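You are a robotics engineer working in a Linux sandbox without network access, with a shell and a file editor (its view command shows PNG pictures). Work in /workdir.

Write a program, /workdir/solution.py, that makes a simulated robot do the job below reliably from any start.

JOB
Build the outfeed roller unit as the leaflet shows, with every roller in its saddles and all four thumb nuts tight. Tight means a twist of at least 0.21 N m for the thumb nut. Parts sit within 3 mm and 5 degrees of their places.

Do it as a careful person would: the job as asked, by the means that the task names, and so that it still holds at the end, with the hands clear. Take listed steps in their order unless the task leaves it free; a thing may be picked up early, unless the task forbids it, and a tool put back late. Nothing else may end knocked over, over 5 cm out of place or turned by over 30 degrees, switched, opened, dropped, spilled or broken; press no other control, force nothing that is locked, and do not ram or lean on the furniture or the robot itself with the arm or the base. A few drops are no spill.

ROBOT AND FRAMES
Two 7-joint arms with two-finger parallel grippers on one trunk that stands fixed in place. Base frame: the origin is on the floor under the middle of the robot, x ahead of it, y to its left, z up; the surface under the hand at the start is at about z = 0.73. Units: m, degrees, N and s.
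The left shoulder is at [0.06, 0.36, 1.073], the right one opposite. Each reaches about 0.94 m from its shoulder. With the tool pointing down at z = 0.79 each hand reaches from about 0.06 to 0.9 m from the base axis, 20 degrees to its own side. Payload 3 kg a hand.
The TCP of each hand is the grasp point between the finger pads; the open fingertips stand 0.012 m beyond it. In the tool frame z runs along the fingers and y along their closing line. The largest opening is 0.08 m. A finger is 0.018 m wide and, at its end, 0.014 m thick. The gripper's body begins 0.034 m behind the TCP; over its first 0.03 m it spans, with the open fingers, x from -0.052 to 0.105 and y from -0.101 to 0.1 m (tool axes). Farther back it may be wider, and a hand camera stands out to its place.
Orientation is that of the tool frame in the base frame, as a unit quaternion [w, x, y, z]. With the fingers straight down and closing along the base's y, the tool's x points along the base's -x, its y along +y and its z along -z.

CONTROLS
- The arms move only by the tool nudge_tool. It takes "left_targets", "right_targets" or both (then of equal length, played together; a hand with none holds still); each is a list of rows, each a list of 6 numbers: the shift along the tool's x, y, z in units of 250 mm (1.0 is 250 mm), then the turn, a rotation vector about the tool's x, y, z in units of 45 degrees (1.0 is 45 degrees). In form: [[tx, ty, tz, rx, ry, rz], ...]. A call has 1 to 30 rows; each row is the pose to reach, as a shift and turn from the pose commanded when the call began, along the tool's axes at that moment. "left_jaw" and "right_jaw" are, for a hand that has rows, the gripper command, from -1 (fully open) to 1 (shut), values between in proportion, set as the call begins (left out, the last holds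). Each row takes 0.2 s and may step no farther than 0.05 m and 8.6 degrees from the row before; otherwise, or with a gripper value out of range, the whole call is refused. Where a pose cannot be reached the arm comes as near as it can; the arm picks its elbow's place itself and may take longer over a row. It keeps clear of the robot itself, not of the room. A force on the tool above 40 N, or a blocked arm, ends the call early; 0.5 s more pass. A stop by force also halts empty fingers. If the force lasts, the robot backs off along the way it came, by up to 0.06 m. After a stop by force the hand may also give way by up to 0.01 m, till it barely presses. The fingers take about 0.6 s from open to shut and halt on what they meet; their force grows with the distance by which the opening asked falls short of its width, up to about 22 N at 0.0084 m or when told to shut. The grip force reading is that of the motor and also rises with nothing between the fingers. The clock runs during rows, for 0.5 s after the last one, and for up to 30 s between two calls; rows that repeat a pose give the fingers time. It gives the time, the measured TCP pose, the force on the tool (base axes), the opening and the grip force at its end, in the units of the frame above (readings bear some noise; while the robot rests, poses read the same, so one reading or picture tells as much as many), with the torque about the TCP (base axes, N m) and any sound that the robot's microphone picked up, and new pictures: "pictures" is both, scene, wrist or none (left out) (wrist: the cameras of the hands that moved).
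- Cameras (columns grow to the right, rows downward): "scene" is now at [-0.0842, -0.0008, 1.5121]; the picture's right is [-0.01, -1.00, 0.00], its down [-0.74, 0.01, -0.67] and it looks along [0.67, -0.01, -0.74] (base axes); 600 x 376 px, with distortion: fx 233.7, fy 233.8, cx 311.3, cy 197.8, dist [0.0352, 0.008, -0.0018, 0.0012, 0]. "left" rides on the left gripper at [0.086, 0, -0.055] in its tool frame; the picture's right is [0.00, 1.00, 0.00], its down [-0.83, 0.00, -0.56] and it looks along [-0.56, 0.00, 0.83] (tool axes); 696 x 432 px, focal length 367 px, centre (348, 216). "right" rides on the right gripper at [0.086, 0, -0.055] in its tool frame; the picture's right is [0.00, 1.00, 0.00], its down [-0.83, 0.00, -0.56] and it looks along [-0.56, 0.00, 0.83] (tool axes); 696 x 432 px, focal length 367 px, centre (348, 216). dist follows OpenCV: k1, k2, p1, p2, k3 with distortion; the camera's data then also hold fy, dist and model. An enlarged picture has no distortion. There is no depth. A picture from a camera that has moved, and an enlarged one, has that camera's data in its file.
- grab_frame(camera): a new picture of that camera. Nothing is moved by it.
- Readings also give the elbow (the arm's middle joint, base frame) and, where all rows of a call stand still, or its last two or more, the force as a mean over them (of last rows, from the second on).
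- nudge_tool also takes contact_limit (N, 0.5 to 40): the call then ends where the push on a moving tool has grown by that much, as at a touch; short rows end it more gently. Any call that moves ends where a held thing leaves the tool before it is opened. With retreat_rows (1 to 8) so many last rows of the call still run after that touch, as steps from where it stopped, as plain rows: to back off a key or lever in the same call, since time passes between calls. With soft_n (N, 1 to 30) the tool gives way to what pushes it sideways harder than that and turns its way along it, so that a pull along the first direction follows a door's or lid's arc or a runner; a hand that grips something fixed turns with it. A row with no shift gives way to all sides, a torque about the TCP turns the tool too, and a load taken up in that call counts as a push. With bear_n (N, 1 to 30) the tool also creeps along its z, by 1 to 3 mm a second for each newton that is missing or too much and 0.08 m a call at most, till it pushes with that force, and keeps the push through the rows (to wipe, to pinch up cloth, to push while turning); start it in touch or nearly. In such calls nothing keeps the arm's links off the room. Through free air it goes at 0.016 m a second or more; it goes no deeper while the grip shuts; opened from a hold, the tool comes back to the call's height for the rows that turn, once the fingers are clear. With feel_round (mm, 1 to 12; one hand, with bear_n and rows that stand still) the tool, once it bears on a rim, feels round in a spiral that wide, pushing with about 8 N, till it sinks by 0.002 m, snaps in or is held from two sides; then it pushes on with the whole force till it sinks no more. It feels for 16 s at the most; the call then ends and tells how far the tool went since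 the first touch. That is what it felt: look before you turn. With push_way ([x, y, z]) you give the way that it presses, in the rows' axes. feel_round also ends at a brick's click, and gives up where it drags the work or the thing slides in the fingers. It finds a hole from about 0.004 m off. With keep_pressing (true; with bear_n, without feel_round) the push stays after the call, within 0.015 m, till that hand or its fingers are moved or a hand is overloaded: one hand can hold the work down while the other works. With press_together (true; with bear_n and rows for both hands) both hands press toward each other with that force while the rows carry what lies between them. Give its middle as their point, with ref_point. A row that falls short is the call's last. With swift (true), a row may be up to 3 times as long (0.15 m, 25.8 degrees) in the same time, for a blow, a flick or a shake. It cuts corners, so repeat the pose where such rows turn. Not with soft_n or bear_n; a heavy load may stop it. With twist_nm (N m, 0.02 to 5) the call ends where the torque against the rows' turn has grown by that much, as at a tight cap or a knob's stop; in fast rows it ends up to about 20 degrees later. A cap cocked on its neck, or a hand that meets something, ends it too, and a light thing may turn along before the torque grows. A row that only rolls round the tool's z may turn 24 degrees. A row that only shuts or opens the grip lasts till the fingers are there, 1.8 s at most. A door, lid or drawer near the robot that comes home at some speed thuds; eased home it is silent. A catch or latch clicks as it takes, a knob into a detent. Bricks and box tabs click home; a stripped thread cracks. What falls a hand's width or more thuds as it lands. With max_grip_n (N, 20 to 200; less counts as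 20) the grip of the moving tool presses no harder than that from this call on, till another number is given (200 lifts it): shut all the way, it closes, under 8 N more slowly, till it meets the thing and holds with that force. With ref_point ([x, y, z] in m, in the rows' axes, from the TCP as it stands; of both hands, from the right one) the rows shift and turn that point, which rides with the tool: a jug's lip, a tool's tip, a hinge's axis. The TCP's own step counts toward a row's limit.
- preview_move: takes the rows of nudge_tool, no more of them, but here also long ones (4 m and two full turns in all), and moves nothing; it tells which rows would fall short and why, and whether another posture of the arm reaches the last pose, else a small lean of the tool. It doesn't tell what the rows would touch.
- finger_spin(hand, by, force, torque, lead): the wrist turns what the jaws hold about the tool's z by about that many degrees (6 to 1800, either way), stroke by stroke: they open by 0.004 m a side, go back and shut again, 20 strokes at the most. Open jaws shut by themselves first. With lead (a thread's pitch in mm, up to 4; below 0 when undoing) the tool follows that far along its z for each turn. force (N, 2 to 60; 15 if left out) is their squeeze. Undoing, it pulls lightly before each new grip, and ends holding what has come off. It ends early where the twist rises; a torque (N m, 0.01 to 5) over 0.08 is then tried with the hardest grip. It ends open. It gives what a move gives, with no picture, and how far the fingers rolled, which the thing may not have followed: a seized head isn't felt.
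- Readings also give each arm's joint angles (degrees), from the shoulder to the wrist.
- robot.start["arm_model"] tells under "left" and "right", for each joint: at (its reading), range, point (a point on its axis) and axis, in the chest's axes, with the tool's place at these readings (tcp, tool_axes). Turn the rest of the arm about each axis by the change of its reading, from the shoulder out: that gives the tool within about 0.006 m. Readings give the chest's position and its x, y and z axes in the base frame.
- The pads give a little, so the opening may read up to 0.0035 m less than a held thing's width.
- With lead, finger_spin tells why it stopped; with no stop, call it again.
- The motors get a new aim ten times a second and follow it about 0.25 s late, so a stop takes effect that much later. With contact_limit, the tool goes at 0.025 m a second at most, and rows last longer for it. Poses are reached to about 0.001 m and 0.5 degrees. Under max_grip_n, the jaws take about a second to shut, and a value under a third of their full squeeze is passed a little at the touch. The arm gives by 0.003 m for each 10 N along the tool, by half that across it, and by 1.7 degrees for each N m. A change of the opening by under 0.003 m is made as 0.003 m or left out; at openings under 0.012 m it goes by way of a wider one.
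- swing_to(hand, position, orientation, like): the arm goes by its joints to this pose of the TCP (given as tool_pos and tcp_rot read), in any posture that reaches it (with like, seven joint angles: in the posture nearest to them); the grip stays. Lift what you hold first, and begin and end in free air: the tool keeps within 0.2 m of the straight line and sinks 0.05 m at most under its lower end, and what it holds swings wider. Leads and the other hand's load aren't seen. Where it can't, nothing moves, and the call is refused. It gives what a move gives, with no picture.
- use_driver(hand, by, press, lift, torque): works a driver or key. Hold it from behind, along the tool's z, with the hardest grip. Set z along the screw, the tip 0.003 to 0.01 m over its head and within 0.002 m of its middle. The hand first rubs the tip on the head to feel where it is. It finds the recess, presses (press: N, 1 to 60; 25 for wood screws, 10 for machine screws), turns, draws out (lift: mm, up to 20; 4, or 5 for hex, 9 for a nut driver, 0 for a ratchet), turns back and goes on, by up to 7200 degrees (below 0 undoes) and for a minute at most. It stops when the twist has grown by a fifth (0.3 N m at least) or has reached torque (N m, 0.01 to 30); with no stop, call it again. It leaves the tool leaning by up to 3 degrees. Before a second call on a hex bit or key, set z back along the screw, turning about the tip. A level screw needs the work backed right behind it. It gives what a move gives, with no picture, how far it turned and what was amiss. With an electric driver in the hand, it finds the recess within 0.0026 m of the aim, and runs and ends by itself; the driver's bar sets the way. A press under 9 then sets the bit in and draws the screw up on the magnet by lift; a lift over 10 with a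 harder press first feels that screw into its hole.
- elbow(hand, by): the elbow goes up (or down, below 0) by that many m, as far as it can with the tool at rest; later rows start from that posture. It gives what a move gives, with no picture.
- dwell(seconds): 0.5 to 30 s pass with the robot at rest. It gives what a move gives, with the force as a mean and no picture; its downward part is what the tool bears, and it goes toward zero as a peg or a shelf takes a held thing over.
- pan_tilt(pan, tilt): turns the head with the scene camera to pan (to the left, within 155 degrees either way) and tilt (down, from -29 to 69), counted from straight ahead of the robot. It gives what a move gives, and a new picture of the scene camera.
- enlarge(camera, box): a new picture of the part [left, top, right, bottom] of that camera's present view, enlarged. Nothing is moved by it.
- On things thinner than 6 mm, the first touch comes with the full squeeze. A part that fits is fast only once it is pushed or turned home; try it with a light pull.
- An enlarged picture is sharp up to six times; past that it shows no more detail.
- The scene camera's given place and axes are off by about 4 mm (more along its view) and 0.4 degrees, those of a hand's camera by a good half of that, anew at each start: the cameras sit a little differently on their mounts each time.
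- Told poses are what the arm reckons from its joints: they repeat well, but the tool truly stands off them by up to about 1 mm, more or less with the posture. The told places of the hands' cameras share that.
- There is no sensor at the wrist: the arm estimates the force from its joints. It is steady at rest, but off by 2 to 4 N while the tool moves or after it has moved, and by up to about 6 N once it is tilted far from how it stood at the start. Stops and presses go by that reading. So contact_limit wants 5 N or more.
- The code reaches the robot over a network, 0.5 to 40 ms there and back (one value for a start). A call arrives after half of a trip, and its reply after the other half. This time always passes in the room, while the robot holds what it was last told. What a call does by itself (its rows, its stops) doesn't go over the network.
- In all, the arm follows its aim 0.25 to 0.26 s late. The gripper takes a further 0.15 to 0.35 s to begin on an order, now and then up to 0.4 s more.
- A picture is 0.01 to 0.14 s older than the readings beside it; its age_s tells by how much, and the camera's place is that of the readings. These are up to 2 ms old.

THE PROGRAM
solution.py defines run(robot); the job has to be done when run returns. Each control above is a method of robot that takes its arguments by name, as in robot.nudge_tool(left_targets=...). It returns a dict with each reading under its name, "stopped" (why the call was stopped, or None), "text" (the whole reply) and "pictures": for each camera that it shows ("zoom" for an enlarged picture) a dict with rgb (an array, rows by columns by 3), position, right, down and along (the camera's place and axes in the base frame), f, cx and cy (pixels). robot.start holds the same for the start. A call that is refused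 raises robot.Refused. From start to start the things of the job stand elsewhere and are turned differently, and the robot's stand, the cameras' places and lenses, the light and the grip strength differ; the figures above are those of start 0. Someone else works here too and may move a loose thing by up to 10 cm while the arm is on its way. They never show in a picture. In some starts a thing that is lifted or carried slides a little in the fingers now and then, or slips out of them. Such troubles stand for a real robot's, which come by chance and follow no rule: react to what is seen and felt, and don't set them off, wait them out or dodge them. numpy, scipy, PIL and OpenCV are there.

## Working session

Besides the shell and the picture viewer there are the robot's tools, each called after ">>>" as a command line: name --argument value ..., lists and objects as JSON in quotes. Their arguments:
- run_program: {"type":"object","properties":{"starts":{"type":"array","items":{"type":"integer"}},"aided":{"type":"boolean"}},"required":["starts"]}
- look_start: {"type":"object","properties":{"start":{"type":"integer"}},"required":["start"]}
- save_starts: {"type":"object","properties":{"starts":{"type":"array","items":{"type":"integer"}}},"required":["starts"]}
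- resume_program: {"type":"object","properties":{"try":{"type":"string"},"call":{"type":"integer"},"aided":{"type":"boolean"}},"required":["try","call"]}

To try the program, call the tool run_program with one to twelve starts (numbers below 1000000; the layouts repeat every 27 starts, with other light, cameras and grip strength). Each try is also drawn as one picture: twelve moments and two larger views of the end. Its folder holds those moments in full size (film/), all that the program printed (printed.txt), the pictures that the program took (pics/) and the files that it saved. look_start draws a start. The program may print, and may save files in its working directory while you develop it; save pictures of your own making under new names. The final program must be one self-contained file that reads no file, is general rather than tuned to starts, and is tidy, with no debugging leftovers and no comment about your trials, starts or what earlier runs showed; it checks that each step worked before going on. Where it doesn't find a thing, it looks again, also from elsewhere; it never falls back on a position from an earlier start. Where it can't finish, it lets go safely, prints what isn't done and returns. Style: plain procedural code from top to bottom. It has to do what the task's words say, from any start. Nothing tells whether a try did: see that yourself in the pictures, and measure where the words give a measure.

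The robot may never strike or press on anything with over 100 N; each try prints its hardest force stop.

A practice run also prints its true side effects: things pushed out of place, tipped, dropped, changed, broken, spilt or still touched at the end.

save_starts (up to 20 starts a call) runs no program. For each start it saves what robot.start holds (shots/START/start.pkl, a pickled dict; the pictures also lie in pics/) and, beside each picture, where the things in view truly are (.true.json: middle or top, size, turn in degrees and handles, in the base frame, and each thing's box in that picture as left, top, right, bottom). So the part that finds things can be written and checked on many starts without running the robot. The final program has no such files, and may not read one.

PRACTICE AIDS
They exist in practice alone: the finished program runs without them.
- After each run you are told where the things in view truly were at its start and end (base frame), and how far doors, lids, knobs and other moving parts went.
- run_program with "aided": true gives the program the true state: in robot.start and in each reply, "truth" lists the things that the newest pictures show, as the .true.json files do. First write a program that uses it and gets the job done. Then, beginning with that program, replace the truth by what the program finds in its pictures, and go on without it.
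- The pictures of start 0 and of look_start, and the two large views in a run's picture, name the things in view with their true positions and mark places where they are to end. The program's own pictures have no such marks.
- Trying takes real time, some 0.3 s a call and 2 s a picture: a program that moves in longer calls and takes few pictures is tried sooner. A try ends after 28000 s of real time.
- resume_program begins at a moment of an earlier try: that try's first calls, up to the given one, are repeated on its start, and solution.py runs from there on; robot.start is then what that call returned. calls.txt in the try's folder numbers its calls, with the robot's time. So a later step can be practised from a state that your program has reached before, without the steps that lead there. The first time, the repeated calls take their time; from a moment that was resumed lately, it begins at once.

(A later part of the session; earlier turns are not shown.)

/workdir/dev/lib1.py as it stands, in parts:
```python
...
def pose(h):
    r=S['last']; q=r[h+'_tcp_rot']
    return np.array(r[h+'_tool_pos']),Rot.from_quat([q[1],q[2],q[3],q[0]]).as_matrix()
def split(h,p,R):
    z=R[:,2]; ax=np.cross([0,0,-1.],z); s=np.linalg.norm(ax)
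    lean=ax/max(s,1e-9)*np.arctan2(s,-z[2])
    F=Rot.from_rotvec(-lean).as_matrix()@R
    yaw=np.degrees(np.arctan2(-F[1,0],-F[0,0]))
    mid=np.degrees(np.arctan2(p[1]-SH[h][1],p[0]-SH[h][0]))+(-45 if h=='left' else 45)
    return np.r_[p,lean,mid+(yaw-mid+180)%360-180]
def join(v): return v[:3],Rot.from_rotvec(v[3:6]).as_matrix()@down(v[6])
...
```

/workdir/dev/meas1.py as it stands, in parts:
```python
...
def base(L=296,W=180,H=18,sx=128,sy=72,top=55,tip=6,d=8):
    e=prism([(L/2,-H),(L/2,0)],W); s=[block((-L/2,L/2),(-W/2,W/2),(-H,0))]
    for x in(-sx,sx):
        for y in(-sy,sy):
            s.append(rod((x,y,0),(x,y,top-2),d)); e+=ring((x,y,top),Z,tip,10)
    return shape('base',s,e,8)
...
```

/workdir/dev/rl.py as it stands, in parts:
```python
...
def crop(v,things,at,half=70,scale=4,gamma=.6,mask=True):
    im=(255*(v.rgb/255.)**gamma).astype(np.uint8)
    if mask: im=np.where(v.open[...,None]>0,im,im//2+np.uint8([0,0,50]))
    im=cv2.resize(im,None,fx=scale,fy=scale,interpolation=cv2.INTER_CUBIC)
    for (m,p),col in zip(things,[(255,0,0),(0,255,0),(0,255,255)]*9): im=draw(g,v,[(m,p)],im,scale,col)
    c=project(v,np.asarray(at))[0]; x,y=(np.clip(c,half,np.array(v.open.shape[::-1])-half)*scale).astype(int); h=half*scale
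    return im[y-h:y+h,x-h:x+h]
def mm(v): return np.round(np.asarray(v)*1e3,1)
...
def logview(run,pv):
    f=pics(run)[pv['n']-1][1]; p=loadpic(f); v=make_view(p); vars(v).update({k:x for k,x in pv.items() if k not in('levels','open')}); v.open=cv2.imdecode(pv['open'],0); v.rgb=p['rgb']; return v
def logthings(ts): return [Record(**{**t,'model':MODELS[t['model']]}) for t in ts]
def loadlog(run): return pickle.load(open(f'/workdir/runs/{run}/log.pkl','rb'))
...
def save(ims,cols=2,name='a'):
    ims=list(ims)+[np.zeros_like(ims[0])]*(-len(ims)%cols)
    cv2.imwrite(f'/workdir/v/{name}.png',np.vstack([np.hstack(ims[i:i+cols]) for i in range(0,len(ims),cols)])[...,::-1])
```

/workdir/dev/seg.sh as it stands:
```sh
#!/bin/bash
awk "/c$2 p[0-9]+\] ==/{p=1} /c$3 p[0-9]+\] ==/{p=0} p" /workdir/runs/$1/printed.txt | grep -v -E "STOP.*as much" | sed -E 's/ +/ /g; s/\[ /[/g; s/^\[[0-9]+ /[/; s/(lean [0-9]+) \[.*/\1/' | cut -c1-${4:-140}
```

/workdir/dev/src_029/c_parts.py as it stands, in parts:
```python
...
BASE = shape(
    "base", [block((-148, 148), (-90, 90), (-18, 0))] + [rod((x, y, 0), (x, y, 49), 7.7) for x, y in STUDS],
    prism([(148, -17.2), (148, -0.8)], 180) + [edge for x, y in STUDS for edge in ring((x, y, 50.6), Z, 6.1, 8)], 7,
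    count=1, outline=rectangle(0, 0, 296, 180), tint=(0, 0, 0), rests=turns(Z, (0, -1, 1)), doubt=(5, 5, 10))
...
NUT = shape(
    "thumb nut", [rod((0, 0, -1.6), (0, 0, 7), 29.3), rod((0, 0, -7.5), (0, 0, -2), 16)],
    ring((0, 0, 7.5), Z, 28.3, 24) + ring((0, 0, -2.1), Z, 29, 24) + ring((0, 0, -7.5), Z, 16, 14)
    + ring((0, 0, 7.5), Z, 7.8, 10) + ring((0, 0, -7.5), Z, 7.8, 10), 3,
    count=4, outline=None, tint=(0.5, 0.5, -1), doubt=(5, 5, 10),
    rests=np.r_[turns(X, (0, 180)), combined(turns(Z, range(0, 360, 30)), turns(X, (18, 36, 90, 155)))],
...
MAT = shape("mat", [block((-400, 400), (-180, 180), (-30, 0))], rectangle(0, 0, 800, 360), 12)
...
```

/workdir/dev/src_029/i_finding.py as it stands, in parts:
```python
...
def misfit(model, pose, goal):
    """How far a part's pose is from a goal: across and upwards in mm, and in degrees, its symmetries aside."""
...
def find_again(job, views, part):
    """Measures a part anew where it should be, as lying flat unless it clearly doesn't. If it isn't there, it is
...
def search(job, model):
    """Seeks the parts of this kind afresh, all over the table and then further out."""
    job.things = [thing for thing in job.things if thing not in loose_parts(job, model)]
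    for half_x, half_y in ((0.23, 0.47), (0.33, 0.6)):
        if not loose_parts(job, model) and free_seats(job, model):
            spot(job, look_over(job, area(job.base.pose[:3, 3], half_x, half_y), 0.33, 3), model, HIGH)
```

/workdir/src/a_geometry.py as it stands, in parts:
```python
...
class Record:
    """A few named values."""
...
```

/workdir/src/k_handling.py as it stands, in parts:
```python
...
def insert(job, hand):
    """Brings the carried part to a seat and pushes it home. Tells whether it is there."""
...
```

```bash
cd /workdir; dev/seg.sh 030_start56 355 378 200; dev/seg.sh 030_start56 734 864 250 | head -80; grep -n "STOP" runs/030_start56/printed.txt | sed -n 1,40p | cut -c1-300
```

```text
[c355 p138] == saddle try 1 at [582 -157 746] up [0. 1. -0.] real 1023
[c363 p140] found True seat None sup 0.84 moved [0.6 0.9 -0.4] terr [0.5 -0.1 -0.9]
[c363 p140] grip left c14.8 w24+25 lean 38 held [-0. -0. 10.]
[c365 p140] STOP nudge_tool stopped in row 2 (left hand): the force on the tool passed its limit at 40 N (the readings are from after the stop); the commanded pose is now the mea
[c365 p140] move left False err [-0.2 -0.4 0.1] [0.1 -0.2 -0.1] goal [576 -156 754] lean 38
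[c367 p140] take True
[c368 p141] load True w23.6 sup 0.75 d [-0.2 0. -0.2] [0. 0. -0.]
[c368 p141] noseat [-0.1 0. 10. ] [-95.8 -95.8 47.3]
[c368 p141] insert False
[c372 p141] move left False err [-0.1 0.8 0.9] [0.1 0.1 -0. ] goal [569 -179 759] lean 30
[c378 p143] found True seat None sup 0.83 moved [-0.3 5.2 -1.8] terr [-0.3 -0.3 -0.3]
[c378 p143] set_down None
[c734 p246] == thumb nut try 1 at [595 -166 746] up [0. -0. 1.] real 1530
[c741 p248] found True seat None sup 0.79 moved [-0.1 -0.7 -1.3] 
[c741 p248] grip left c2.3 w29+25 lean 0 held [0. -0. 10.]
[c743 p248] move left True err [0.1 0.3 -0.2] [0.1 0.1 0. ] goal [595 -167 755] lean 0
[c745 p248] take True
[c746 p249] load True w28.3 sup 0.58 d [-0.3 -0. -0.4] [-0. 0.1 0. ]
[c750 p250] load True w28.3 sup 0.61 d [-0. -0. -0.] [-0. 0.1 0. ]
[c750 p250] unit True [1.1 0.5 0.2] [0.0, -0.0, -0.44]
[c752 p251] load True w28.3 sup 0.59 d [0. -0. -0.] [0. -0.1 0. ]
[c752 p251] unit True [0.1 -0.3 0.1] [-0.01, 0.0, -0.29]
[c754 p251] move left True err [-0.9 -0. 1.1] [-0. -0.2 -0.2] goal [641 188 822] lean 0
[c754 p251] pushed [0.9 0.4 0.2]
[c755 p252] load True w28.3 sup 0.61 d [-0. 0. 0.] [0. 0.1 -0. ]
[c755 p252] insert True
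[c756 p252] spin 1110.0 7
[c756 p252] joints [17.3, 30.9, -0.8, 114.9, 0.7, 34.1, -15.4] [-25.4, 42.7, 43.7, 111.5, -42.8, 43.6, -198.0]
[c762 p254] unit True [0.2 -0.6 -0. ] [-0.0, -0.01, 0.19]
[c762 p254] found True seat 3 sup 0.71 moved [0.8 -0.2 0.2] 
[c765 p254] move left True err [0.1 -0.1 0.8] [-0. -0.2 0. ] goal [643 187 820] lean 0
[c766 p254] spin 1030.0 7
[c766 p254] joints [15.2, 31.5, 1.3, 114.3, -1.2, 34.0, -87.6] [-23.0, 41.0, 40.6, 112.3, -40.2, 41.1, -194.2]
[c771 p256] unit True [-0.5 0.2 -0.3] [-0.0, -0.01, 0.03]
[c771 p256] found True seat 3 sup 0.71 moved [-0.7 0.5 -4.2] 
[c774 p256] move left True err [0.2 0.3 0. ] [0.3 -0. -0.1] goal [641 187 816] lean 0
[c775 p256] spin 850.0 6
[c775 p256] joints [14.8, 32.1, 1.6, 114.2, -2.1, 33.8, -87.1] [-23.2, 41.5, 41.1, 111.9, -40.7, 42.2, -192.9]
[c780 p258] unit True [-0.4 0.4 -0.2] [0.0, 0.0, 0.01]
[c780 p258] found True seat 3 sup 0.70 moved [0.5 -0.4 0.7] 
[c783 p258] move left True err [0.2 -0.6 0.4] [0.2 0.3 0. ] goal [642 187 816] lean 0
[c784 p258] spin 670.0 7
[c784 p258] joints [15.2, 32.1, 1.3, 114.0, -1.5, 34.2, -87.5] [-23.4, 40.6, 40.7, 112.9, -39.8, 41.1, -193.3]
[c789 p260] unit True [-0.6 0.8 0.4] [0.01, 0.0, -0.08]
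[c789 p260] found True seat 3 sup 0.69 moved [0. -0. 0.1] 
[c792 p260] move left True err [-0.3 0.6 -0. ] [-0.1 -0.1 -0.3] goal [641 188 817] lean 0
[c793 p260] spin 639.0 7
[c793 p260] joints [14.5, 31.7, 1.8, 114.7, -1.5, 33.5, -88.0] [-19.2, 38.3, 36.1, 113.7, -35.6, 38.3, -163.4]
[c798 p262] unit True [-1.3 1.2 0.2] [0.0, -0.0, 0.09]
[c798 p262] found True seat 3 sup 0.74 moved [-0.6 0.4 -1.2] 
[c801 p262] move left True err [-0.1 0.1 0.8] [-0.2 0. 0. ] goal [639 190 816] lean 0
[c802 p262] spin 851.0 7
[c802 p262] joints [16.0, 31.5, 0.3, 115.1, -0.2, 33.4, -88.5] [-23.9, 40.9, 41.2, 113.1, -41.3, 41.1, -191.6]
[c807 p264] unit True [-0.7 0.6 -0. ] [-0.01, 0.01, 0.03]
[c807 p264] found True seat 3 sup 0.70 moved [-0.4 0.4 -0.7] 
[c810 p264] move left True err [0.2 0.1 0.1] [-0. -0.2 0.2] goal [638 191 815] lean 0
[c811 p264] spin 850.0 6
[c811 p264] joints [14.6, 31.5, 1.6, 115.5, -1.6, 32.8, -87.4] [-23.8, 40.4, 40.8, 113.4, -40.0, 40.5, -191.9]
[c816 p266] unit True [-0.9 1.5 0.1] [0.01, -0.0, -0.06]
[c816 p266] found True seat 3 sup 0.71 moved [0.3 0.1 0.1] 
[c816 p266] tighten None
[c816 p266] == thumb nut try 0 at [833 -190 745] up [-0. -0. 1.] real 1921
[c823 p268] found True seat None sup 0.67 moved [-0.2 -0.1 0.5] 
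[c823 p268] grip right c6.1 w29+25 lean 0 held [0. -0. 10.]
[c827 p268] move right True err [-0. 0.5 0. ] [0. -0. -0.2] goal [833 -190 756] lean 0
[c829 p268] take True
[c830 p269] load True w28.2 sup 0.65 d [-1.2 -0. 0.8] [-0. 1.8 -0. ]
[c834 p270] load True w28.2 sup 0.64 d [-0. 0. -0.] [0. -0.1 -0. ]
[c834 p270] unit True [-0.7 -1.3 -0. ] [-0.0, 0.0, 0.29]
[c836 p271] load True w28.2 sup 0.63 d [0. -0. 0.] [-0. -0.1 0. ]
[c836 p271] unit True [-0.1 -0. -0.2] [-0.0, 0.0, 0.12]
[c838 p271] move right True err [0.1 0.7 0.5] [-0.3 -0.2 0.6] goal [781 -68 824] lean 2
[c838 p271] pushed [0.7 -0.2 0.3]
[c839 p272] load True w27.9 sup 0.65 d [-0. -0. 0.] [-0. 0.7 0. ]
[c839 p272] insert True
[c840 p272] spin 1040.0 7
[c840 p272] joints [21.8, 59.9, 0.3, 61.7, 0.2, 56.9, -28.1] [30.9, 61.1, -14.7, 61.5, 15.4, 57.6, 106.4]
[c846 p274] unit True [-0.3 1.2 0.3] [-0.01, 0.01, 0.05]
[c846 p274] found True seat 0 sup 0.77 moved [-0.1 1.2 -2.2] 
[c849 p274] move right True err [0. -0. 0.4] [0.1 0.1 0.1] goal [781 -67 819] lean 0
[c850 p274] spin 1090.0 7
[c850 p274] joints [20.2, 61.7, 3.3, 58.7, -3.2, 59.6, -81.8] [30.4, 63.3, -14.6, 57.3, 14.8, 61.4, 102.3]
[c855 p276] unit True [0. 0.1 0.3] [-0.0, -0.0, -0.01]
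[c855 p276] found True seat 0 sup 0.78 moved [0.2 -0.2 -4. ] 
[c858 p276] move right True err [0.3 0.2 0.1] [-0.1 -0.2 -0.5] goal [781 -67 816] lean 0
[c859 p276] STOP finger_spin the twist at the wrist rose to the torque asked for
[c859 p276] spin 586.0 6
[c859 p276] joints [20.8, 62.1, 2.3, 58.6, -2.6, 59.1, -81.4] [18.8, 61.3, 5.3, 60.1, -5.3, 58.3, -32.3]
[c864 p278] unit True [-0. -1.8 -0.6] [0.01, 0.0, -0.13]
[c864 p278] found True seat 0 sup 0.70 moved [0.1 1.7 0.6] 
[c864 p278] tighten None
10:[120 c96 p60]    STOP nudge_tool stopped in row 3 (left hand): the force on the tool changed by as much as was asked; the commanded pose now lies on the row's line, as far along as th
140:[364 c300 p122]    STOP nudge_tool stopped in row 2 (left hand): the force on the tool changed by as much as was asked; the commanded pose now lies on the row's line, as far along as th
172:[433 c349 p136]    STOP nudge_tool stopped in row 3 (right hand): the force on the tool changed by as much as was asked; the commanded pose now lies on the row's line, as far along as t
179:[455 c365 p140]    STOP nudge_tool stopped in row 2 (left hand): the force on the tool passed its limit at 40 N (the readings are from after the stop); the commanded pose is now the mea
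185:[466 c372 p141]    STOP nudge_tool stopped in row 3 (left hand): the force on the tool changed by as much as was asked; the commanded pose now lies on the row's line, as far along as th
199:[495 c397 p148]    STOP nudge_tool stopped in row 3 (left hand): the force on the tool changed by as much as was asked; the commanded pose now lies on the row's line, as far along as th
214:[527 c421 p154]    STOP nudge_tool stopped in row 3 (right hand): the force on the tool changed by as much as was asked; the commanded pose now lies on the row's line, as far along as t
402:[1028 c729 p244]    STOP finger_spin the twist at the wrist rose to the torque asked for
481:[1801 c859 p276]    STOP finger_spin the twist at the wrist rose to the torque asked for
495:[1893 c881 p281]    STOP nudge_tool stopped in row 3 (right hand): the force on the tool changed by as much as was asked; the commanded pose now lies on the row's line, as far along as t
502:[1913 c895 p285]    STOP nudge_tool stopped in row 2 (right hand): the force on the tool changed by as much as was asked; the commanded pose now lies on the row's line, as far along as t
535:[2109 c950 p298]    STOP finger_spin the twist at the wrist rose to the torque asked for
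557:[2383 c986 p306]    STOP finger_spin the twist at the wrist rose to the torque asked for
```

```bash
cd /workdir; sed -n '360,368p;755,757p;765,767p;774,776p;783,785p;792,794p' runs/030_start56/calls.txt | cut -c1-330; sed -n '536,570p' runs/030_start56/printed.txt | cut -c1-200; cat dev/trace.py | head -120
```

```text
360 451.9 s nudge_tool
361 451.9 s grab_frame
362 453.3 s nudge_tool
363 453.4 s grab_frame
364 455.4 s nudge_tool
365 457.4 s nudge_tool
366 459.2 s nudge_tool
367 460.1 s nudge_tool
368 460.2 s grab_frame
755 1103.7 s grab_frame
756 1167.2 s finger_spin
757 1168.3 s nudge_tool
765 1179.0 s nudge_tool
766 1242.0 s finger_spin
767 1242.9 s nudge_tool
774 1253.0 s nudge_tool
775 1312.3 s finger_spin
776 1313.2 s nudge_tool
783 1322.7 s nudge_tool
784 1386.0 s finger_spin
785 1387.0 s nudge_tool
792 1397.1 s nudge_tool
793 1462.2 s finger_spin
794 1463.1 s nudge_tool
[2109 c950 p298]    spin 237.0 4
[2137 c950 p298]    joints [11.4, 53.7, 2.6, 74.2, -2.5, 52.1, -90.1] [7.2, 54.2, 8.7, 74.1, -9.3, 52.3, -92.9]
[2140 c955 p300]   unit True [-0.7  0.1  0.2] [0.0, 0.02, 0.04]
[2140 c955 p300]  found True seat 2 sup 0.80 moved [ 1.  -1.3  0.1] 
[2140 c955 p300]  tighten None
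[2145 c958 p300]    move left True err [ 0.1 -0.4 -0.4] [0.  0.2 0.2] goal [636 192 815] lean 0 [14.8, 31.4, 1.4, 115.7, -1.4, 33.0, -87.7]
[2145 c959 p300]    spin 851.0 7
[2212 c959 p300]    joints [14.8, 31.4, 1.4, 115.7, -1.4, 33.0, -87.7] [-25.0, 40.4, 41.6, 114.4, -41.0, 40.4, -192.1]
[2216 c964 p302]   unit True [-0.7  0.2  0.2] [0.0, -0.01, -0.14]
[2216 c964 p302]  found True seat 3 sup 0.70 moved [ 0.3 -0.4  0.8] 
[2223 c967 p302]    move left True err [ 0.1 -0.3  0.5] [-0.3 -0.2  0.1] goal [636 192 816] lean 0 [14.0, 31.0, 2.1, 116.1, -1.6, 32.6, -87.8]
[2223 c968 p302]    spin 1030.0 7
[2293 c968 p302]    joints [14.0, 31.0, 2.1, 116.1, -1.6, 32.6, -87.8] [-25.1, 40.4, 42.0, 114.2, -40.8, 40.7, -191.7]
[2297 c973 p304]   unit True [-1.6  1.2  0.2] [0.0, 0.0, 0.1]
[2297 c973 p304]  found True seat 3 sup 0.71 moved [-0.4  0.3 -0.7] 
[2303 c976 p304]    move left True err [-0.1  0.7  0.1] [0.4 0.  0.2] goal [633 194 815] lean 0 [14.4, 30.9, 1.6, 116.4, -2.2, 33.0, -87.1]
[2303 c977 p304]    spin 1030.0 7
[2373 c977 p304]    joints [14.4, 30.9, 1.6, 116.4, -2.2, 33.0, -87.1] [-25.3, 40.4, 42.1, 114.7, -41.4, 40.7, -191.1]
[2376 c982 p306]   unit True [-2.   1.1 -0. ] [-0.01, -0.0, 0.17]
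[2376 c982 p306]  found True seat 3 sup 0.72 moved [-0.1  0.1 -0.3] 
[2383 c985 p306]    move left True err [0.2 0.5 0.3] [-0.3 -0.   0. ] goal [631 195 815] lean 0 [14.0, 30.6, 2.0, 117.1, -1.5, 32.2, -88.0]
[2383 c986 p306]    STOP finger_spin the twist at the wrist rose to the torque asked for
[2383 c986 p306]    spin 478.0 5
[2425 c986 p306]    joints [14.0, 30.6, 2.0, 117.1, -1.5, 32.2, -88.0] [-18.7, 36.7, 34.7, 115.9, -33.8, 36.9, -187.6]
[2429 c991 p308]   unit True [-1.   1.1  0.1] [0.01, 0.0, 0.12]
[2429 c991 p308]  found True seat 3 sup 0.72 moved [-0.4  0.4 -0.5] 
[2429 c991 p308]  tighten None
The roller unit is built and its thumb nuts are tight.
[2435 c993 p308] END real 2423
                                                                                                                                                                                                        


import pickle, time, traceback
np.set_printoptions(precision=1, suppress=True, linewidth=200)
S = Record(calls=0, pics=3, job=None, truth=[], states={}, t0=time.time())
MODELS = {m.name: m for m in (*PARTS, BASE, MAT, RACK, STICKS, LEAFLET)}
def support(*a): return judged(*a).support
def say(*a): print('[%d c%d p%d]' % (S.job.readings['t'] if S.job else 0, S.calls, S.pics), *a, flush=True)
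class Proxy:
    def __init__(s, r): s.r = r; s.start = r.start; s.Refused = r.Refused
    def __getattr__(s, n):
        f = getattr(s.r, n)
        def call(**k):
            try: r = f(**k)
            except s.Refused as e:
                say('   REFUSED', n, str(e)[:60], np.round(k.get('position', 0), 2), np.round(k.get('like', 0)), S.job.readings[k.get('hand', 'left') + '_joint angles']); raise
            S.calls += 1; S.pics += len(r.get('pictures') or {})
            if r.get('pictures') and r.get('truth'): S.truth = r['truth']
            if k.get('feel_round'): say('   felt', mm([v for q, v in r.items() if 'first touch' in q]), (r['stopped'] or '')[28:70])
            elif r.get('stopped'): say('   STOP', n, r['stopped'][:150])
            if 'sound' in r['text'].lower() or 'thud' in r['text']: say('   SOUND', [l for l in r['text'].splitlines() if 'sound' in l.lower() or 'thud' in l])
            if n == 'finger_spin': say('   spin', r.get('fingers rolled'), r.get('strokes'))
            return r
        return call
def wrap(name, after=None, before=None):
    f = globals()[name]
    def w(*a, **k):
        c = before(*a, **k) if before else None
        r = f(*a, **k)
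        if after: after(r, c, *a, **k)
        return r
    globals()[name] = w
def mm(v): return np.round(np.asarray(v) * 1e3, 1)
def rv(R): return np.round(Rotation.from_matrix(R).as_rotvec(degrees=True), 1)
def terr(part):
    T = [t for t in S.truth if part.model.name.split()[-1] in t['name']]
    if not T: return ''
    e = min((part.pose[:3, 3] - t['centre'] for t in T), key=np.linalg.norm)
    return 'terr %s' % mm(e) if np.linalg.norm(e) < .03 else 'terr -'
def pack(job):
    d = {k: v for k, v in vars(job).items() if k not in ('robot', 'things', 'base', 'shots', 'lenses', 'readings', 'load')}
    d['things'] = [{**vars(t), 'model': t.model.name} for t in job.things]
    d['lenses'] = {h: {**vars(l), 'levels': None, 'open': cv2.imencode('.png', l.open)[1]} for h, l in job.lenses.items()}
    return pickle.dumps(d)
def unpack(robot, blob):
    d = pickle.loads(blob)
    job = Record(**d); job.robot = robot; job.readings = dict(robot.start); job.load = None; job.shots = {h: [] for h in HANDS}
    job.things = [Record(**{**t, 'model': MODELS[t['model']]}) for t in d['things']]; job.base = things_of(job, BASE)[0]
    job.lenses = {h: Record(**{**l, 'open': cv2.imdecode(l['open'], 0)}) for h, l in d['lenses'].items()}
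    return job
def b_fit(job, part):
    S.states[S.calls] = pack(job)
    say('==', part.model.name, 'try', part.tries, 'at', mm(part.pose[:3, 3]).astype(int), 'up', part.pose[2, :3].round(1), 'real %.0f' % (time.time() - S.t0))
wrap('fit_part', before=b_fit)
wrap('park', before=lambda job, h: setattr(S, 'job', job))
wrap('plan_grip', lambda p, c, job, part, hands: (p is None or len(hands) == 1) and say(' grip', None if p is None else '%s c%.1f w%.0f+%.0f lean %.0f held %s' % (p.hand, p.cost, p.width * 1e3, (p.opening - p.width) * 1e3, lean_of(p.pose), mm(p.held[:3, 3]))))
wrap('find_again', lambda r, c, job, v, part, *a: say(' found', r, 'seat', part.seat, 'sup %.2f' % support(v, part.model, part.pose, others_than(job, part)), 'moved', mm((part.pose - c)[:3, 3]), terr(part)), lambda job, v, part, *a: part.pose)
wrap('look_closely', lambda r, c, job, *a: r or say(' take False (look)'))
wrap('plan_seat', lambda r, c, job, h: r is None and say('  noseat', mm(job.load.held[:3, 3]), rv(job.load.held[:3, :3])))
wrap('measure_load', lambda r, c, job, h, v: say('  load', r, 'w%.1f' % (opening(job, h) * 1e3), 'sup %.2f' % support([in_tool_frame(v)], job.load.model, job.load.held, (), .3 * MM), 'd', mm((job.load.held - c)[:3, 3]), rv(job.load.held[:3, :3] @ c[:3, :3].T)), lambda job, h, v: job.load.held)
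wrap('measure_unit', lambda r, c, job, v: say('  unit', r, mm((job.base.pose - c)[:3, 3]), np.round(Rotation.from_matrix(job.base.pose[:3, :3] @ c[:3, :3].T).as_rotvec(degrees=True), 2).tolist()), lambda job, v: job.base.pose)
def a_move(r, c, job, h, *g, **k):
    p = tool_pose(job, h); e = mm((p - g[-1])[:3, 3])
    if not r or (k.get('contact_limit') and 0 < e[2] + 1 < 99) or abs(e).max() > 2.5 or angle_of(p[:3, :3].T @ g[-1][:3, :3]) > 1: say('   move', h, r, 'err', e, rv(p[:3, :3] @ g[-1][:3, :3].T), 'goal', mm(g[-1][:3, 3]).astype(int), 'lean %.0f' % lean_of(g[-1]), job.readings[h + '_joint angles'])
wrap('move', a_move)
for n in ('insert', 'take', 'set_down', 'tighten', 'search', 'search_near'): wrap(n, lambda r, c, job, *a, n=n: say(' ' + n, r))
wrap('survey', lambda r, c, job, *a: say('survey', r, [(m.name[:3], [int(100 * t.support) for t in things_of(job, m)]) for m in MODELS.values()]))
wrap('add_part', lambda r, c, job, f, l: c < len(job.things) and S.states and say(' added', f.model.name, mm(f.pose[:3, 3]).astype(int), '%.2f' % f.support, terr(f)), lambda job, f, l: len(job.things))
S.log = []
def tag(v, c, job, h): v.n = S.pics
wrap('snap', tag)
def pv(v): return {**vars(v), 'levels': None, 'open': cv2.imencode('.png', v.open)[1]}
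def pt(ts): return [{**vars(t), 'model': t.model.name} for t in ts]
wrap('measure_unit', before=lambda job, vs: S.log.append(('unit', [pv(v) for v in vs], pt(job.things), S.truth, job.load and job.load.model.name, job.hand)))
wrap('measure_load', before=lambda job, h, v: S.log.append(('load', [pv(v)], pt(job.things), S.truth, pt([job.load])[0], h)))
wrap('find_again', before=lambda job, vs, part, *a: S.log.append(('again', [pv(v) for v in vs], pt(job.things), S.truth, job.things.index(part), job.hand)))
RESUME = None
STOP_AT = None
plain_fit_all = fit_all
def fit_all(job, model): return model.name != STOP_AT and plain_fit_all(job, model)
plain_run = run
def run(robot):
    robot = Proxy(robot)
    if RESUME:
        import base64
        S.calls = RESUME[0]; S.job = unpack(robot, base64.b64decode(RESUME[1]))
        globals().update(new_job=lambda r: S.job, overview=lambda job: None, calibrate=lambda *a: None)
        real = survey
        def first(job, *a):
            globals()['survey'] = real
            return True
        globals()['survey'] = first
    try: plain_run(robot)
    except Exception: print(traceback.format_exc())
    pickle.dump(S.states, open('states.pkl', 'wb')); pickle.dump(S.log, open('log.pkl', 'wb'))
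    say('END real %.0f' % (time.time() - S.t0))
    print(' ' * 3000)
for n in ('go_round', 'sway'): wrap(n, lambda r, c, job, h, *a, n=n: say('  ', n, mm((tool_pose(job, h) - c)[:3, 3]), job.readings[h + '_contact_force']), lambda job, h, *a, **k: tool_pose(job, h))
wrap('caught_ends', lambda r, c, job, h, seat: say('   ends', mm(r[0][:, 2] - seat[2, 3] - job.load.model.entry)))
wrap('push_home', lambda r, c, job, h, seat, d: say('   pushed', np.round(misfit(job.load.model, tool_pose(job, h) @ job.load.held, seat), 1)))
def loud(name):
    f = globals()[name]
    def w(*a, **k):
        try: return f(*a, **k)
        except Exception: print(traceback.format_exc()); raise
    globals()[name] = w
loud('build')
wrap('spin', lambda r, c, job, h: say('   joints', c, job.readings[h + '_joint angles']), lambda job, h: job.readings[h + '_joint angles'])
```

```bash
cd /workdir; cat > /tmp/q.py <<'E'
import sys; sys.path.insert(0,'/workdir/dev')
from rl import *
run='030_start56'; ims=[]
for kind,vs,ts,truth,k,h in loadlog(run):
    if kind=='again' and vs[-1]['n'] in (254,256,258,262,266,302,306,308):
        T=logthings(ts); part=T[k]; V=[logview(run,p) for p in vs]
        job=Record(things=T,base=[t for t in T if t.model is BASE][0],floor=[t for t in T if t.model is MAT][0].pose[2,3]-.009)
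        find_again(job,V,part); print(vs[-1]['n'], np.round(misfit(NUT,part.pose,job.base.pose@NUT.seats[3]),1), mm(job.base.pose[:3,3]), [(t['centre'],t['yaw'],t['tilt']) for t in truth if 'nut' in t['name'] and np.linalg.norm(part.pose[:3,3]-t['centre'])<.02])
        ims.append(crop(V[1],[(NUT,part.pose)],part.pose[:3,3],60,3))
save(ims,4)
E
./py /tmp/q.py; ls runs/030_start56/film
```

```text
254 [0.9 4.2 0. ] [714.   58.1 757.2] []
256 [ 0.5 -0.1  0. ] [713.5  58.2 756.8] []
258 [0.7 0.7 0. ] [713.2  58.6 756.7] []
262 [ 0.4 -0.4  0. ] [711.3  60.6 757.3] []
266 [ 0.9 -0.9  0. ] [709.7  62.7 757.4] []
302 [ 0.6 -0.1  0. ] [707.5  62.9 757.2] []
306 [ 0.9 -1.2  0. ] [703.9  65.2 757.4] []
308 [ 1.4 -1.7  0. ] [702.9  66.3 757.4] []
00_0s.png
01_61s.png
02_132s.png
03_211s.png
04_329s.png
05_513s.png
06_705s.png
07_1073s.png
08_1386s.png
09_1710s.png
10_2024s.png
11_2436s.png
```

View /workdir/v/a.png

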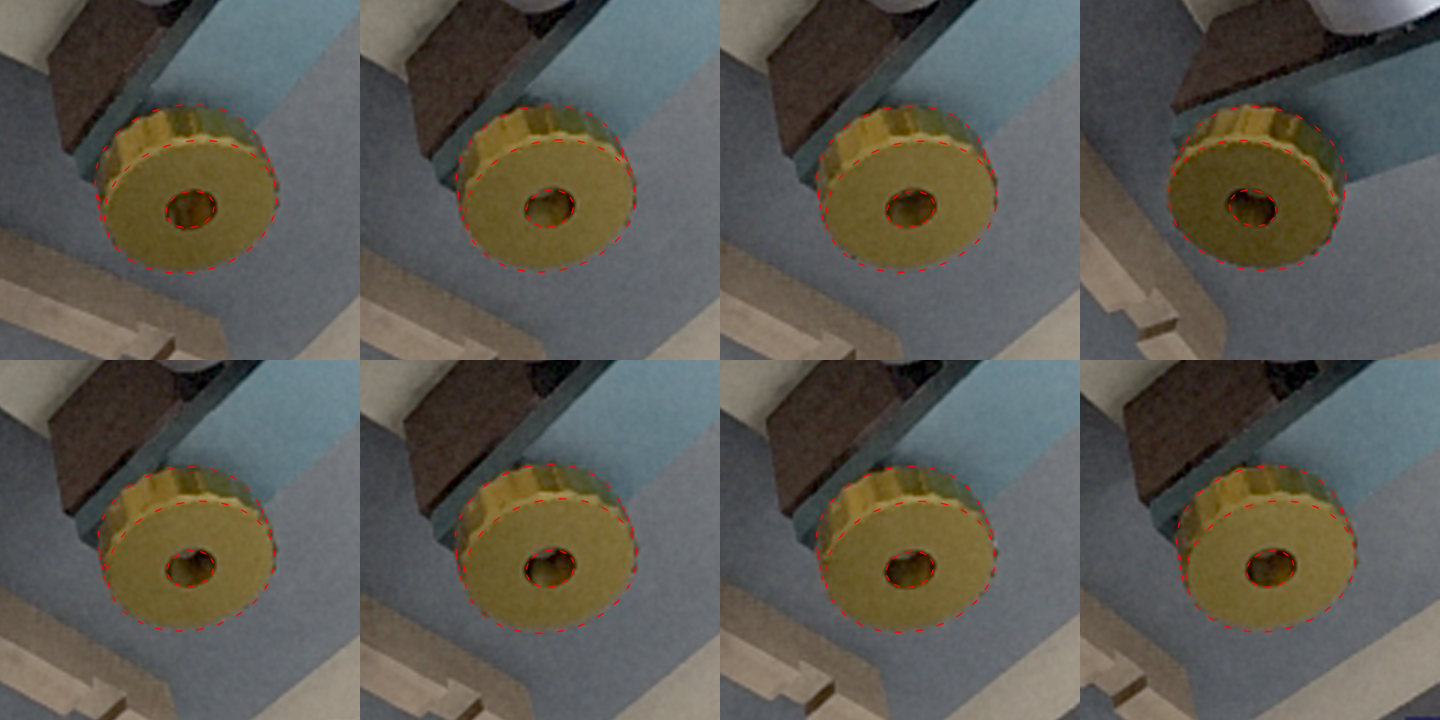

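```bash
cd /workdir; for r in runs/02[5-9]_* runs/030_*; do n=$(basename $r); python3 - "$r" <<'E'
import sys,re
L=open(sys.argv[1]+'/printed.txt').read().splitlines() if __import__('os').path.exists(sys.argv[1]+'/printed.txt') else []
out=[];cur=[];stop=False;hand=''
for l in L:
    if 'STOP finger_spin' in l: stop='T' if 'torque asked' in l else '?'
    m=re.search(r'spin ([\d.-]+) (\d+)',l)
    if m and 'STOP' not in l: cur.append('%d/%s%s'%(float(m[1]),m[2],stop or '')); stop=False
    if ' tighten ' in l and cur: out.append(' '.join(cur)); cur=[]
odd=[o for o in out if len(o.split())>3 or not o.endswith('T')]
if odd: print(sys.argv[1][5:],len(out),' | '.join(odd))
E
done
```

```text
025_start32 4 1070/7 1020/7 445/8 1020/7 1020/7 183/5T
028_start30 4 112/4T 272/5T 1050/7 1110/7 751/7 63/2T | 423/6T 394/5T 1120/7 1118/8 451/8T | 274/4T 275/4T 1080/7 1000/7 118/4T
028_start33 4 484/5T 930/6 1090/7 1094/9T | 270/4T 442/5T 1070/7 1100/7 90/4T | 251/4T 920/6 1060/7 1020/7 152/4T
028_start38 4 1/2T 253/5T 1060/7 1110/7 489/8 921/7 107/4T | 92/4T 432/5T 1160/7 1076/8 339/5T | 323/4T 538/5T 1030/7 1030/7 110/4T
028_start57 4 443/6T 517/6T 1090/7 1083/9T | 754/8T 121/4T 1130/7 1082/8T | 809/7 210/3T 1030/7 1000/7 188/4T
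029_start58 4 1040/7 1110/7 849/7 94/4T
029_start59 4 1030/7 1020/7 1020/7 338/6T
029_start61 4 1160/7 1020/7 840/6 171/4T
030_start55 4 1100/7 1130/7 950/6 745/8 513/8 950/6 800/7T
030_start56 5 1110/7 1030/7 850/6 670/7 639/7 851/7 850/6 | 851/7 1030/7 1030/7 478/5T
030_start63 4 1080/7 1120/7 940/6 442/5T | 990/7 1120/7 940/6 271/4T
030_start64 4 1080/7 1110/7 930/6 479/8T
030_start66 4 1010/7 1030/7 370/9 251/5T
```

```bash
cd /workdir; python3 dev/brief.py 030_start54 030_start55 030_start62 030_start63 030_start64 030_start66 030_start83 030_start85 030_start91 030_start94 | grep -v "^survey" | cut -c1-200
```

```text
## 030_start54 (12 plain) 
c137 sad (853,51,741) l c7.6 w24+25 l30 REF S3
c241 sad (765,-178,750) r c4.2 w16+25 l0 load!w15.3:p113
c269 sad#1 (741,-32,783) u0.9 r c5.2 w16+25 l8 noseat noins:p118 e(1,0,5) down
c290 sad#2 (674,8,768) r c4.2 w16+25 l0 S7
c314 sad (503,-152,748) r c4.2 w16+25 l0 noseat noins:p135 down
c346 sad#1 (662,9,767) l c4.2 w16+25 l0 S1
c400 sad (693,-354,740) r c5.0 w16+17 l0 e(0,0,10) felt(0,1,-10) S0
c565 str (660,-306,752) r c2.0 w22+25 l0 sway S1
c596 nut (462,10,736) r c2.3 w29+25 l0 noseat noins:p217 down
c672 nut#1 (543,-167,747) r c2.3 w29+25 l0 sp1000 S0 sp1120 S0 sp262 S0
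c716 nut (857,-123,737) r c11.6 w29+25 l23 noseat noins:p246 down
c737 nut#1 (639,-164,746) r c2.3 w29+25 l0 sp1090 S1 sp1120 S1 sp632 S1
c778 nut (626,-348,741) u0.8 r c11.1 w29+25 l21 STOP[nudge_tool stopped in row 2 (right hand): the held thing left the] load!w0.0:p263 noins:p263 down +nut searched
c813 nut (634,-350,741) u0.8 r c11.0 w29+25 l18 noseat noins:p272 e(0,0,4) down
c834 nut#1 (585,-175,746) l c2.3 w29+25 l0 sp1030 S2 sp1020 S2 sp728 S2
The roller unit is built and its thumb nuts are tight.
END real 2107
## 030_start55 (15 plain) 
c167 sad (766,58,738) u0.0 l c30.6 w24+25 l15 noseat noins:p90 down
c188 sad#1 (555,52,765) u0.0 l c15.7 w24+25 l23 noseat noins:p95 down
c209 sad#2 (555,95,765) l c2.3 w24+25 l0 S3
c261 sad (351,-15,741) u0.0 notake:p115
c267 sad#1 (352,-15,741) u0.0 r c16.1 w16+25 l38 noseat noins:p118 down
c290 sad#2 (576,65,767) r c2.3 w24+25 l0 S2
c368 sad (355,-138,736) u-0.0 l c15.8 w24+17 l45 noseat noins:p147 down
c391 sad#1 (427,-178,750) l c4.2 w16+25 l0 S0
c609 nut (632,-132,746) l c2.3 w29+25 l0 noseat noins:p220 down
c638 nut#1 (570,-172,746) l c2.3 w29+25 l0 sp1140 S3 sp1050 S3 sp88 S3
c683 nut (710,-132,745) r c2.3 w29+25 l0 STOP[nudge_tool stopped in row 2 (right hand): the held thing left the] load!w4.4:p237 noins:p237 down +nut searched
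c844 nut (749,-196,740) u0.8 r c10.5 w29+25 l11 noseat noins:p278 down
c865 nut#1 (562,-181,746) l c2.3 w29+25 l0 sp1040 S2 sp1030 S2 sp259 S2
The roller unit is built and its thumb nuts are tight.
END real 2246
## 030_start62 (13 plain) 
c117 rai (480,-40,756) r c1.6 w26+25 l0 e(1,0,6) go_round S1
c200 sad (707,-224,750) r c3.5 w24+25 l15 e(0,0,10) felt(0,0,-9) S2
c253 sad (502,-269,751) r c8.5 w24+25 l0 noseat noins:p115 down
c274 sad#1 (614,-94,767) r c4.2 w16+25 l0 e(0,0,10) felt(-6,-3,0) S7
c364 sad (673,-464,739) u0.0 r c14.7 w16+25 l30 noseat noins:p148 down
c385 sad#1 (594,-252,748) r c4.2 w16+25 l0 S1
c575 nut (689,-280,745) r c2.3 w29+25 l0 notake:p210
c588 nut#1 (689,-280,746) +nut LOST:p212 notake:p212 searched
c594 nut (804,-216,736) r c9.9 w29+25 l4 noseat noins:p215 down
c615 nut (754,-283,745) r c2.3 w29+25 l0 noseat noins:p220 down
c636 nut#1 (573,224,745) l c2.3 w29+25 l0 sp1070 S3 sp1040 S3 sp324 S3
c683 nut#1 (501,221,746) l c2.3 w29+25 l0 sp1060 S2 sp1020 S2 sp225 S2
c727 nut (801,-297,739) r c10.1 w29+25 l7 noseat noins:p249 down
c749 nut#1 (511,223,745) r c2.3 w29+25 l0 sp1100 S0 sp1093 S0
The roller unit is built and its thumb nuts are tight.
END real 2146
## 030_start63 (12 plain) 
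c137 sad (759,-72,737) u-0.0 r c26.9 w24+25 l0 noseat noins:p78 down
c160 sad#1 (571,-49,763) u0.0 l c15.4 w24+25 l23 noseat noins:p83 e(0,-1,3) down
c183 sad#2 (552,8,770) l c2.3 w24+25 l0 S5
c235 sad (753,-215,745) u0.9 r c10.2 w16+25 l18 noseat noins:p106 down
c266 sad#1 (564,-32,767) r c2.3 w24+25 l0 S3
c344 sad (369,-365,745) u0.8 r c11.8 w16+25 l11 noseat noins:p135 down
c365 sad#1 (452,-279,750) r c4.2 w16+25 l0 S7
c391 sad (543,-451,744) u0.9 r c5.2 w16+25 l24 S6
c417 sad (613,-456,736) u0.0 r c20.6 w24+17 l45 noseat noins:p156 down
c440 sad#1 (560,-69,767) r c4.2 w16+25 l0 e(0,0,10) felt(1,-3,0) S1
c629 nut (621,-219,746) r c10.9 w29+25 l7 noseat noins:p219 down
c652 nut (528,-246,746) r c2.3 w29+25 l0 STOP[swing_to stopped (right hand): the held thing left the tool; the ] SOUND ['heard: thud'] noins:p224 down +nut searched
c690 nut (620,-222,746) r c11.2 w29+25 l22 noseat noins:p233 down
c711 nut (632,-292,746) LOST:p237 notake:p237 +nut searched
c795 nut#1 (461,221,744) r c2.3 w29+25 l0 sp1100 S3 sp1093 S3
c830 nut#1 (526,245,746) r c2.4 w29+25 l0 sp990 S0 sp1120 S0 sp940 S0 sp271 S0
c883 nut (750,-307,739) r c11.9 w29+25 l16 noseat noins:p284 down
c904 nut#1 (490,248,745) r c2.3 w29+25 l0 sp1030 S1 sp1140 S1 sp533 S1
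The roller unit is built and its thumb nuts are tight.
END real 2061
## 030_start64 (13 plain) 
c88 rai (854,-39,755) r c10.2 w32+25 l15 noseat noins:p64 down
c108 rai#1 (719,-37,774) r c1.6 w26+25 l0 S1
c186 sad (516,-68,746) u0.8 r c5.3 w16+25 l9 load!w15.1:p98 S1
c212 sad (740,-246,751) r c4.2 w16+25 l0 e(0,1,9) felt(0,-5,0) S7
c343 sad (918,-316,737) u0.0 r c32.6 w24+25 l30 noseat noins:p143 REF down
c366 sad#1 (710,-60,764) u0.0 l c15.6 w24+25 l23 noseat noins:p148 down
c389 sad#2 (555,-188,749) l c8.6 w24+25 l0 noseat noins:p153 down
c410 sad#3 (722,-14,767) l c5.8 w16+25 l15 load!w15.4:p161 S6
c434 rol (724,241,758) NOGRIP
c434 rol#1 (724,241,758) NOGRIP
c434 rol#2 (724,241,758) NOGRIP
c512 rol#3 (724,241,758) l c3.0 w36+25 l15 S0
c596 nut (794,-220,747) notake:p215
c602 nut#1 (794,-221,746) notake:p217
c606 nut#2 (794,-221,745) r c10.4 w29+25 l8 noseat noins:p220 down
c627 nut (658,-286,747) r c2.3 w29+25 l0 noseat noins:p225 down
c646 nut#1 (618,-258,746) r c2.3 w29+25 l0 sp970 S3 sp1100 S3 sp131 S3
c790 nut#3 (737,-361,745) r c9.3 w29+25 l0 noseat noins:p268 down
c810 nut#4 (579,226,745) l c3.0 w29+25 l0 sp1130 e(-18,-4,-13) S2 sp1010 S2 sp470 S2
The roller unit is built and its thumb nuts are tight.
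END real 2034
## 030_start66 (16 plain) 
c273 sad (645,-399,746) u0.9 r c5.7 w16+25 l30 S1
c299 sad (587,-412,737) u0.0 r c14.8 w24+25 l30 noseat noins:p130 down
c320 sad#1 (584,-233,750) r c4.2 w16+25 l0 e(0,0,12) felt(1,0,-9) S7
c347 sad (456,-409,737) r c5.7 w16+25 l7 e(1,0,12) felt(0,-5,-7) noseat noins:p147 down
c380 sad#1 (594,68,768) l c4.2 w16+25 l0 S6
c652 nut (692,-234,747) notake:p231
c658 nut#1 (691,-234,745) LOST:p233 notake:p233 +nut searched
c726 nut (801,-254,738) r c10.7 w29+25 l1 noseat noins:p252 down
c746 nut#1 (550,-219,746) l c2.3 w29+25 l0 sp1010 S2 sp1030 S2 sp370 e(-45,22,-38) S2 sp251 S2
The roller unit is built and its thumb nuts are tight.
END real 2228
## 030_start83 (12 plain) 
c109 rai (855,60,756) l c10.0 w32+25 l15 noseat noins:p69 down
c130 rai#1 (590,32,757) l c5.6 w26+7 l8 S0
c182 sad (516,103,746) u0.9 l c5.2 w16+25 l8 load!w15.5:p94 S6
c236 sad (501,-46,737) u0.0 r c16.0 w24+25 l31 noseat noins:p107 down
c257 sad#1 (623,-170,749) l c3.8 w24+25 l0 S4
c285 sad (518,-110,745) u0.9 l c5.2 w16+25 l6 S1
c311 sad (912,-178,738) u0.0 r c46.0 w24+17 l29 notake:p127
c324 sad#1 (913,-178,737) u0.0 r c42.3 w24+7 l29 noseat noins:p130 down
c347 sad#2 (576,-167,746) u0.0 l c14.8 w24+25 l37 noseat noins:p135 down
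c398 sad (521,-295,746) u0.9 r c6.9 w16+25 l20 e(0,0,11) felt(0,0,-9) S7
c425 sad#3 (596,-153,750) notake:p155
c431 sad#4 (599,-153,748) LOST:p157 notake:p157 +sad searched
c457 sad (675,-191,749) r c6.5 w16+25 l15 e(1,0,10) felt(-2,0,0) load!w15.4:p172 S0
c657 nut (851,-126,747) r c12.2 w29+25 l15 noseat noins:p227 down
c770 nut#1 (578,-181,745) l c2.3 w29+25 l0 sp1040 S2 sp1010 S2 sp266 S2
c816 nut (904,-281,746) u0.0 r c31.3 w29+25 l30 noseat noins:p268 down
c840 nut#1 (571,-193,751) u-0.0 l c15.1 w29+25 l37 noseat noins:p273 down
c861 nut#2 (568,-194,752) u0.0 l c15.1 w29+25 l30 noseat noins:p278 down
c880 nut#3 (568,-195,753) u-0.0 l c18.1 w29+17 l53 noseat noins:p283 down
c901 nut#4 (605,-170,746) l c2.4 w29+25 l0 sp990 S3 sp1030 S3 sp203 S3
The roller unit is built and its thumb nuts are tight.
END real 2057
## 030_start85 (17 plain) 
c88 rai (704,-5,756) l c1.6 w26+25 l0 load!w15.7:p64 noins:p64 STOP[nudge_tool stopped in row 1 (left hand): the held thing left the ] e(-1,0,15) down +rai searched
c179 sad (590,-115,750) notake:p90
c187 sad#1 (589,-115,749) +sad LOST:p92 notake:p92 searched
c323 sad (432,-210,748) r c4.2 w16+25 l0 e(0,0,9) felt(0,-5,0) e(1,0,10) felt(-2,-4,0) S7
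c386 sad (730,-272,750) r c7.6 w16+7 l8 STOP[swing_to stopped (right hand): the held thing left the tool; the ] noins:p155 down +sad searched
c422 sad (700,31,747) u-0.0 r c28.6 w24+25 l0 noseat noins:p164 down
c443 sad#1 (574,88,765) u-0.0 r c15.0 w24+25 l30 noseat noins:p169 down
c464 sad#2 (511,-165,750) l c4.2 w16+25 l0 S6
c699 nut (630,-193,747) r c2.3 w29+25 l0 noseat noins:p244 down
c720 nut#1 (604,-172,746) r c2.3 w29+25 l0 sp1080 S0 sp1093 S0
The roller unit is built and its thumb nuts are tight.
END real 2022
## 030_start91 (13 plain) 
c109 rai (855,-39,756) r c10.0 w32+25 l15 noseat noins:p69 down
c132 rai#1 (591,-68,756) r c9.1 w32+25 l0 noseat noins:p74 down
c149 rai#2 (588,-51,757) r c5.4 w26+11 l7 S0
c203 sad (517,-68,745) u0.8 r c5.3 w16+25 l10 S5
c357 sad (917,-316,736) u0.0 r c32.2 w24+25 l30 noseat noins:p144 REF down
c382 sad#1 (714,-30,765) u-0.0 r c15.2 w24+25 l23 noseat noins:p149 down
c403 sad#2 (580,-200,751) l c6.2 w16+25 l15 load!w15.2:p157 S6
c431 rol (724,241,760) NOGRIP
c431 rol#1 (724,241,760) NOGRIP
c431 rol#2 (724,241,760) NOGRIP
c509 rol#3 (724,241,759) l c2.8 w36+25 l15 S0
c535 str (709,-351,754) r c1.9 w22+25 l0 sway S1
c641 nut (659,-286,747) r c2.3 w29+25 l0 noseat noins:p227 down
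c668 nut#1 (664,-256,745) r c2.3 w29+25 l0 sp1110 S3 sp1067 S3
c746 nut (834,-281,746) r c9.7 w29+25 l7 noseat noins:p254 down
c767 nut#1 (583,225,744) l c2.9 w29+25 l0 sp1060 e(-20,-6,-15) S2 sp1010 S2 sp237 S2
The roller unit is built and its thumb nuts are tight.
END real 1865
## 030_start94 (13 plain) 
c116 rai (839,215,757) l c9.1 w32+25 l0 noseat noins:p73 down
c137 rai#1 (537,59,756) r c5.4 w26+11 l7 S0
c193 sad (465,48,745) u0.9 l c4.1 w24+25 l25 S4
c247 sad (854,-43,741) r c7.8 w24+25 l30 REF S3
c277 sad (822,-101,749) r c7.3 w16+25 l23 load!w15.4:p122 S0
c327 sad (469,-260,746) u0.9 r c5.8 w16+25 l15 S1
c353 sad (678,-354,739) r c9.0 w16+25 l0 noseat noins:p143 down
c374 sad#1 (563,-189,750) notake:p147
c382 sad#2 (562,-189,749) +sad LOST:p149 notake:p149 searched
c621 nut (856,-176,736) r c10.9 w29+25 l15 noseat noins:p222 down
c642 nut#1 (626,-186,746) r c2.3 w29+25 l0 sp980 S1 sp1120 S1 sp626 S1
c731 nut (834,-291,746) r c9.7 w29+25 l7 noseat noins:p251 down
c754 nut#1 (590,-171,746) l c2.3 w29+25 l0 sp1110 S2 sp1020 S2 sp207 S2
The roller unit is built and its thumb nuts are tight.
END real 2021
```

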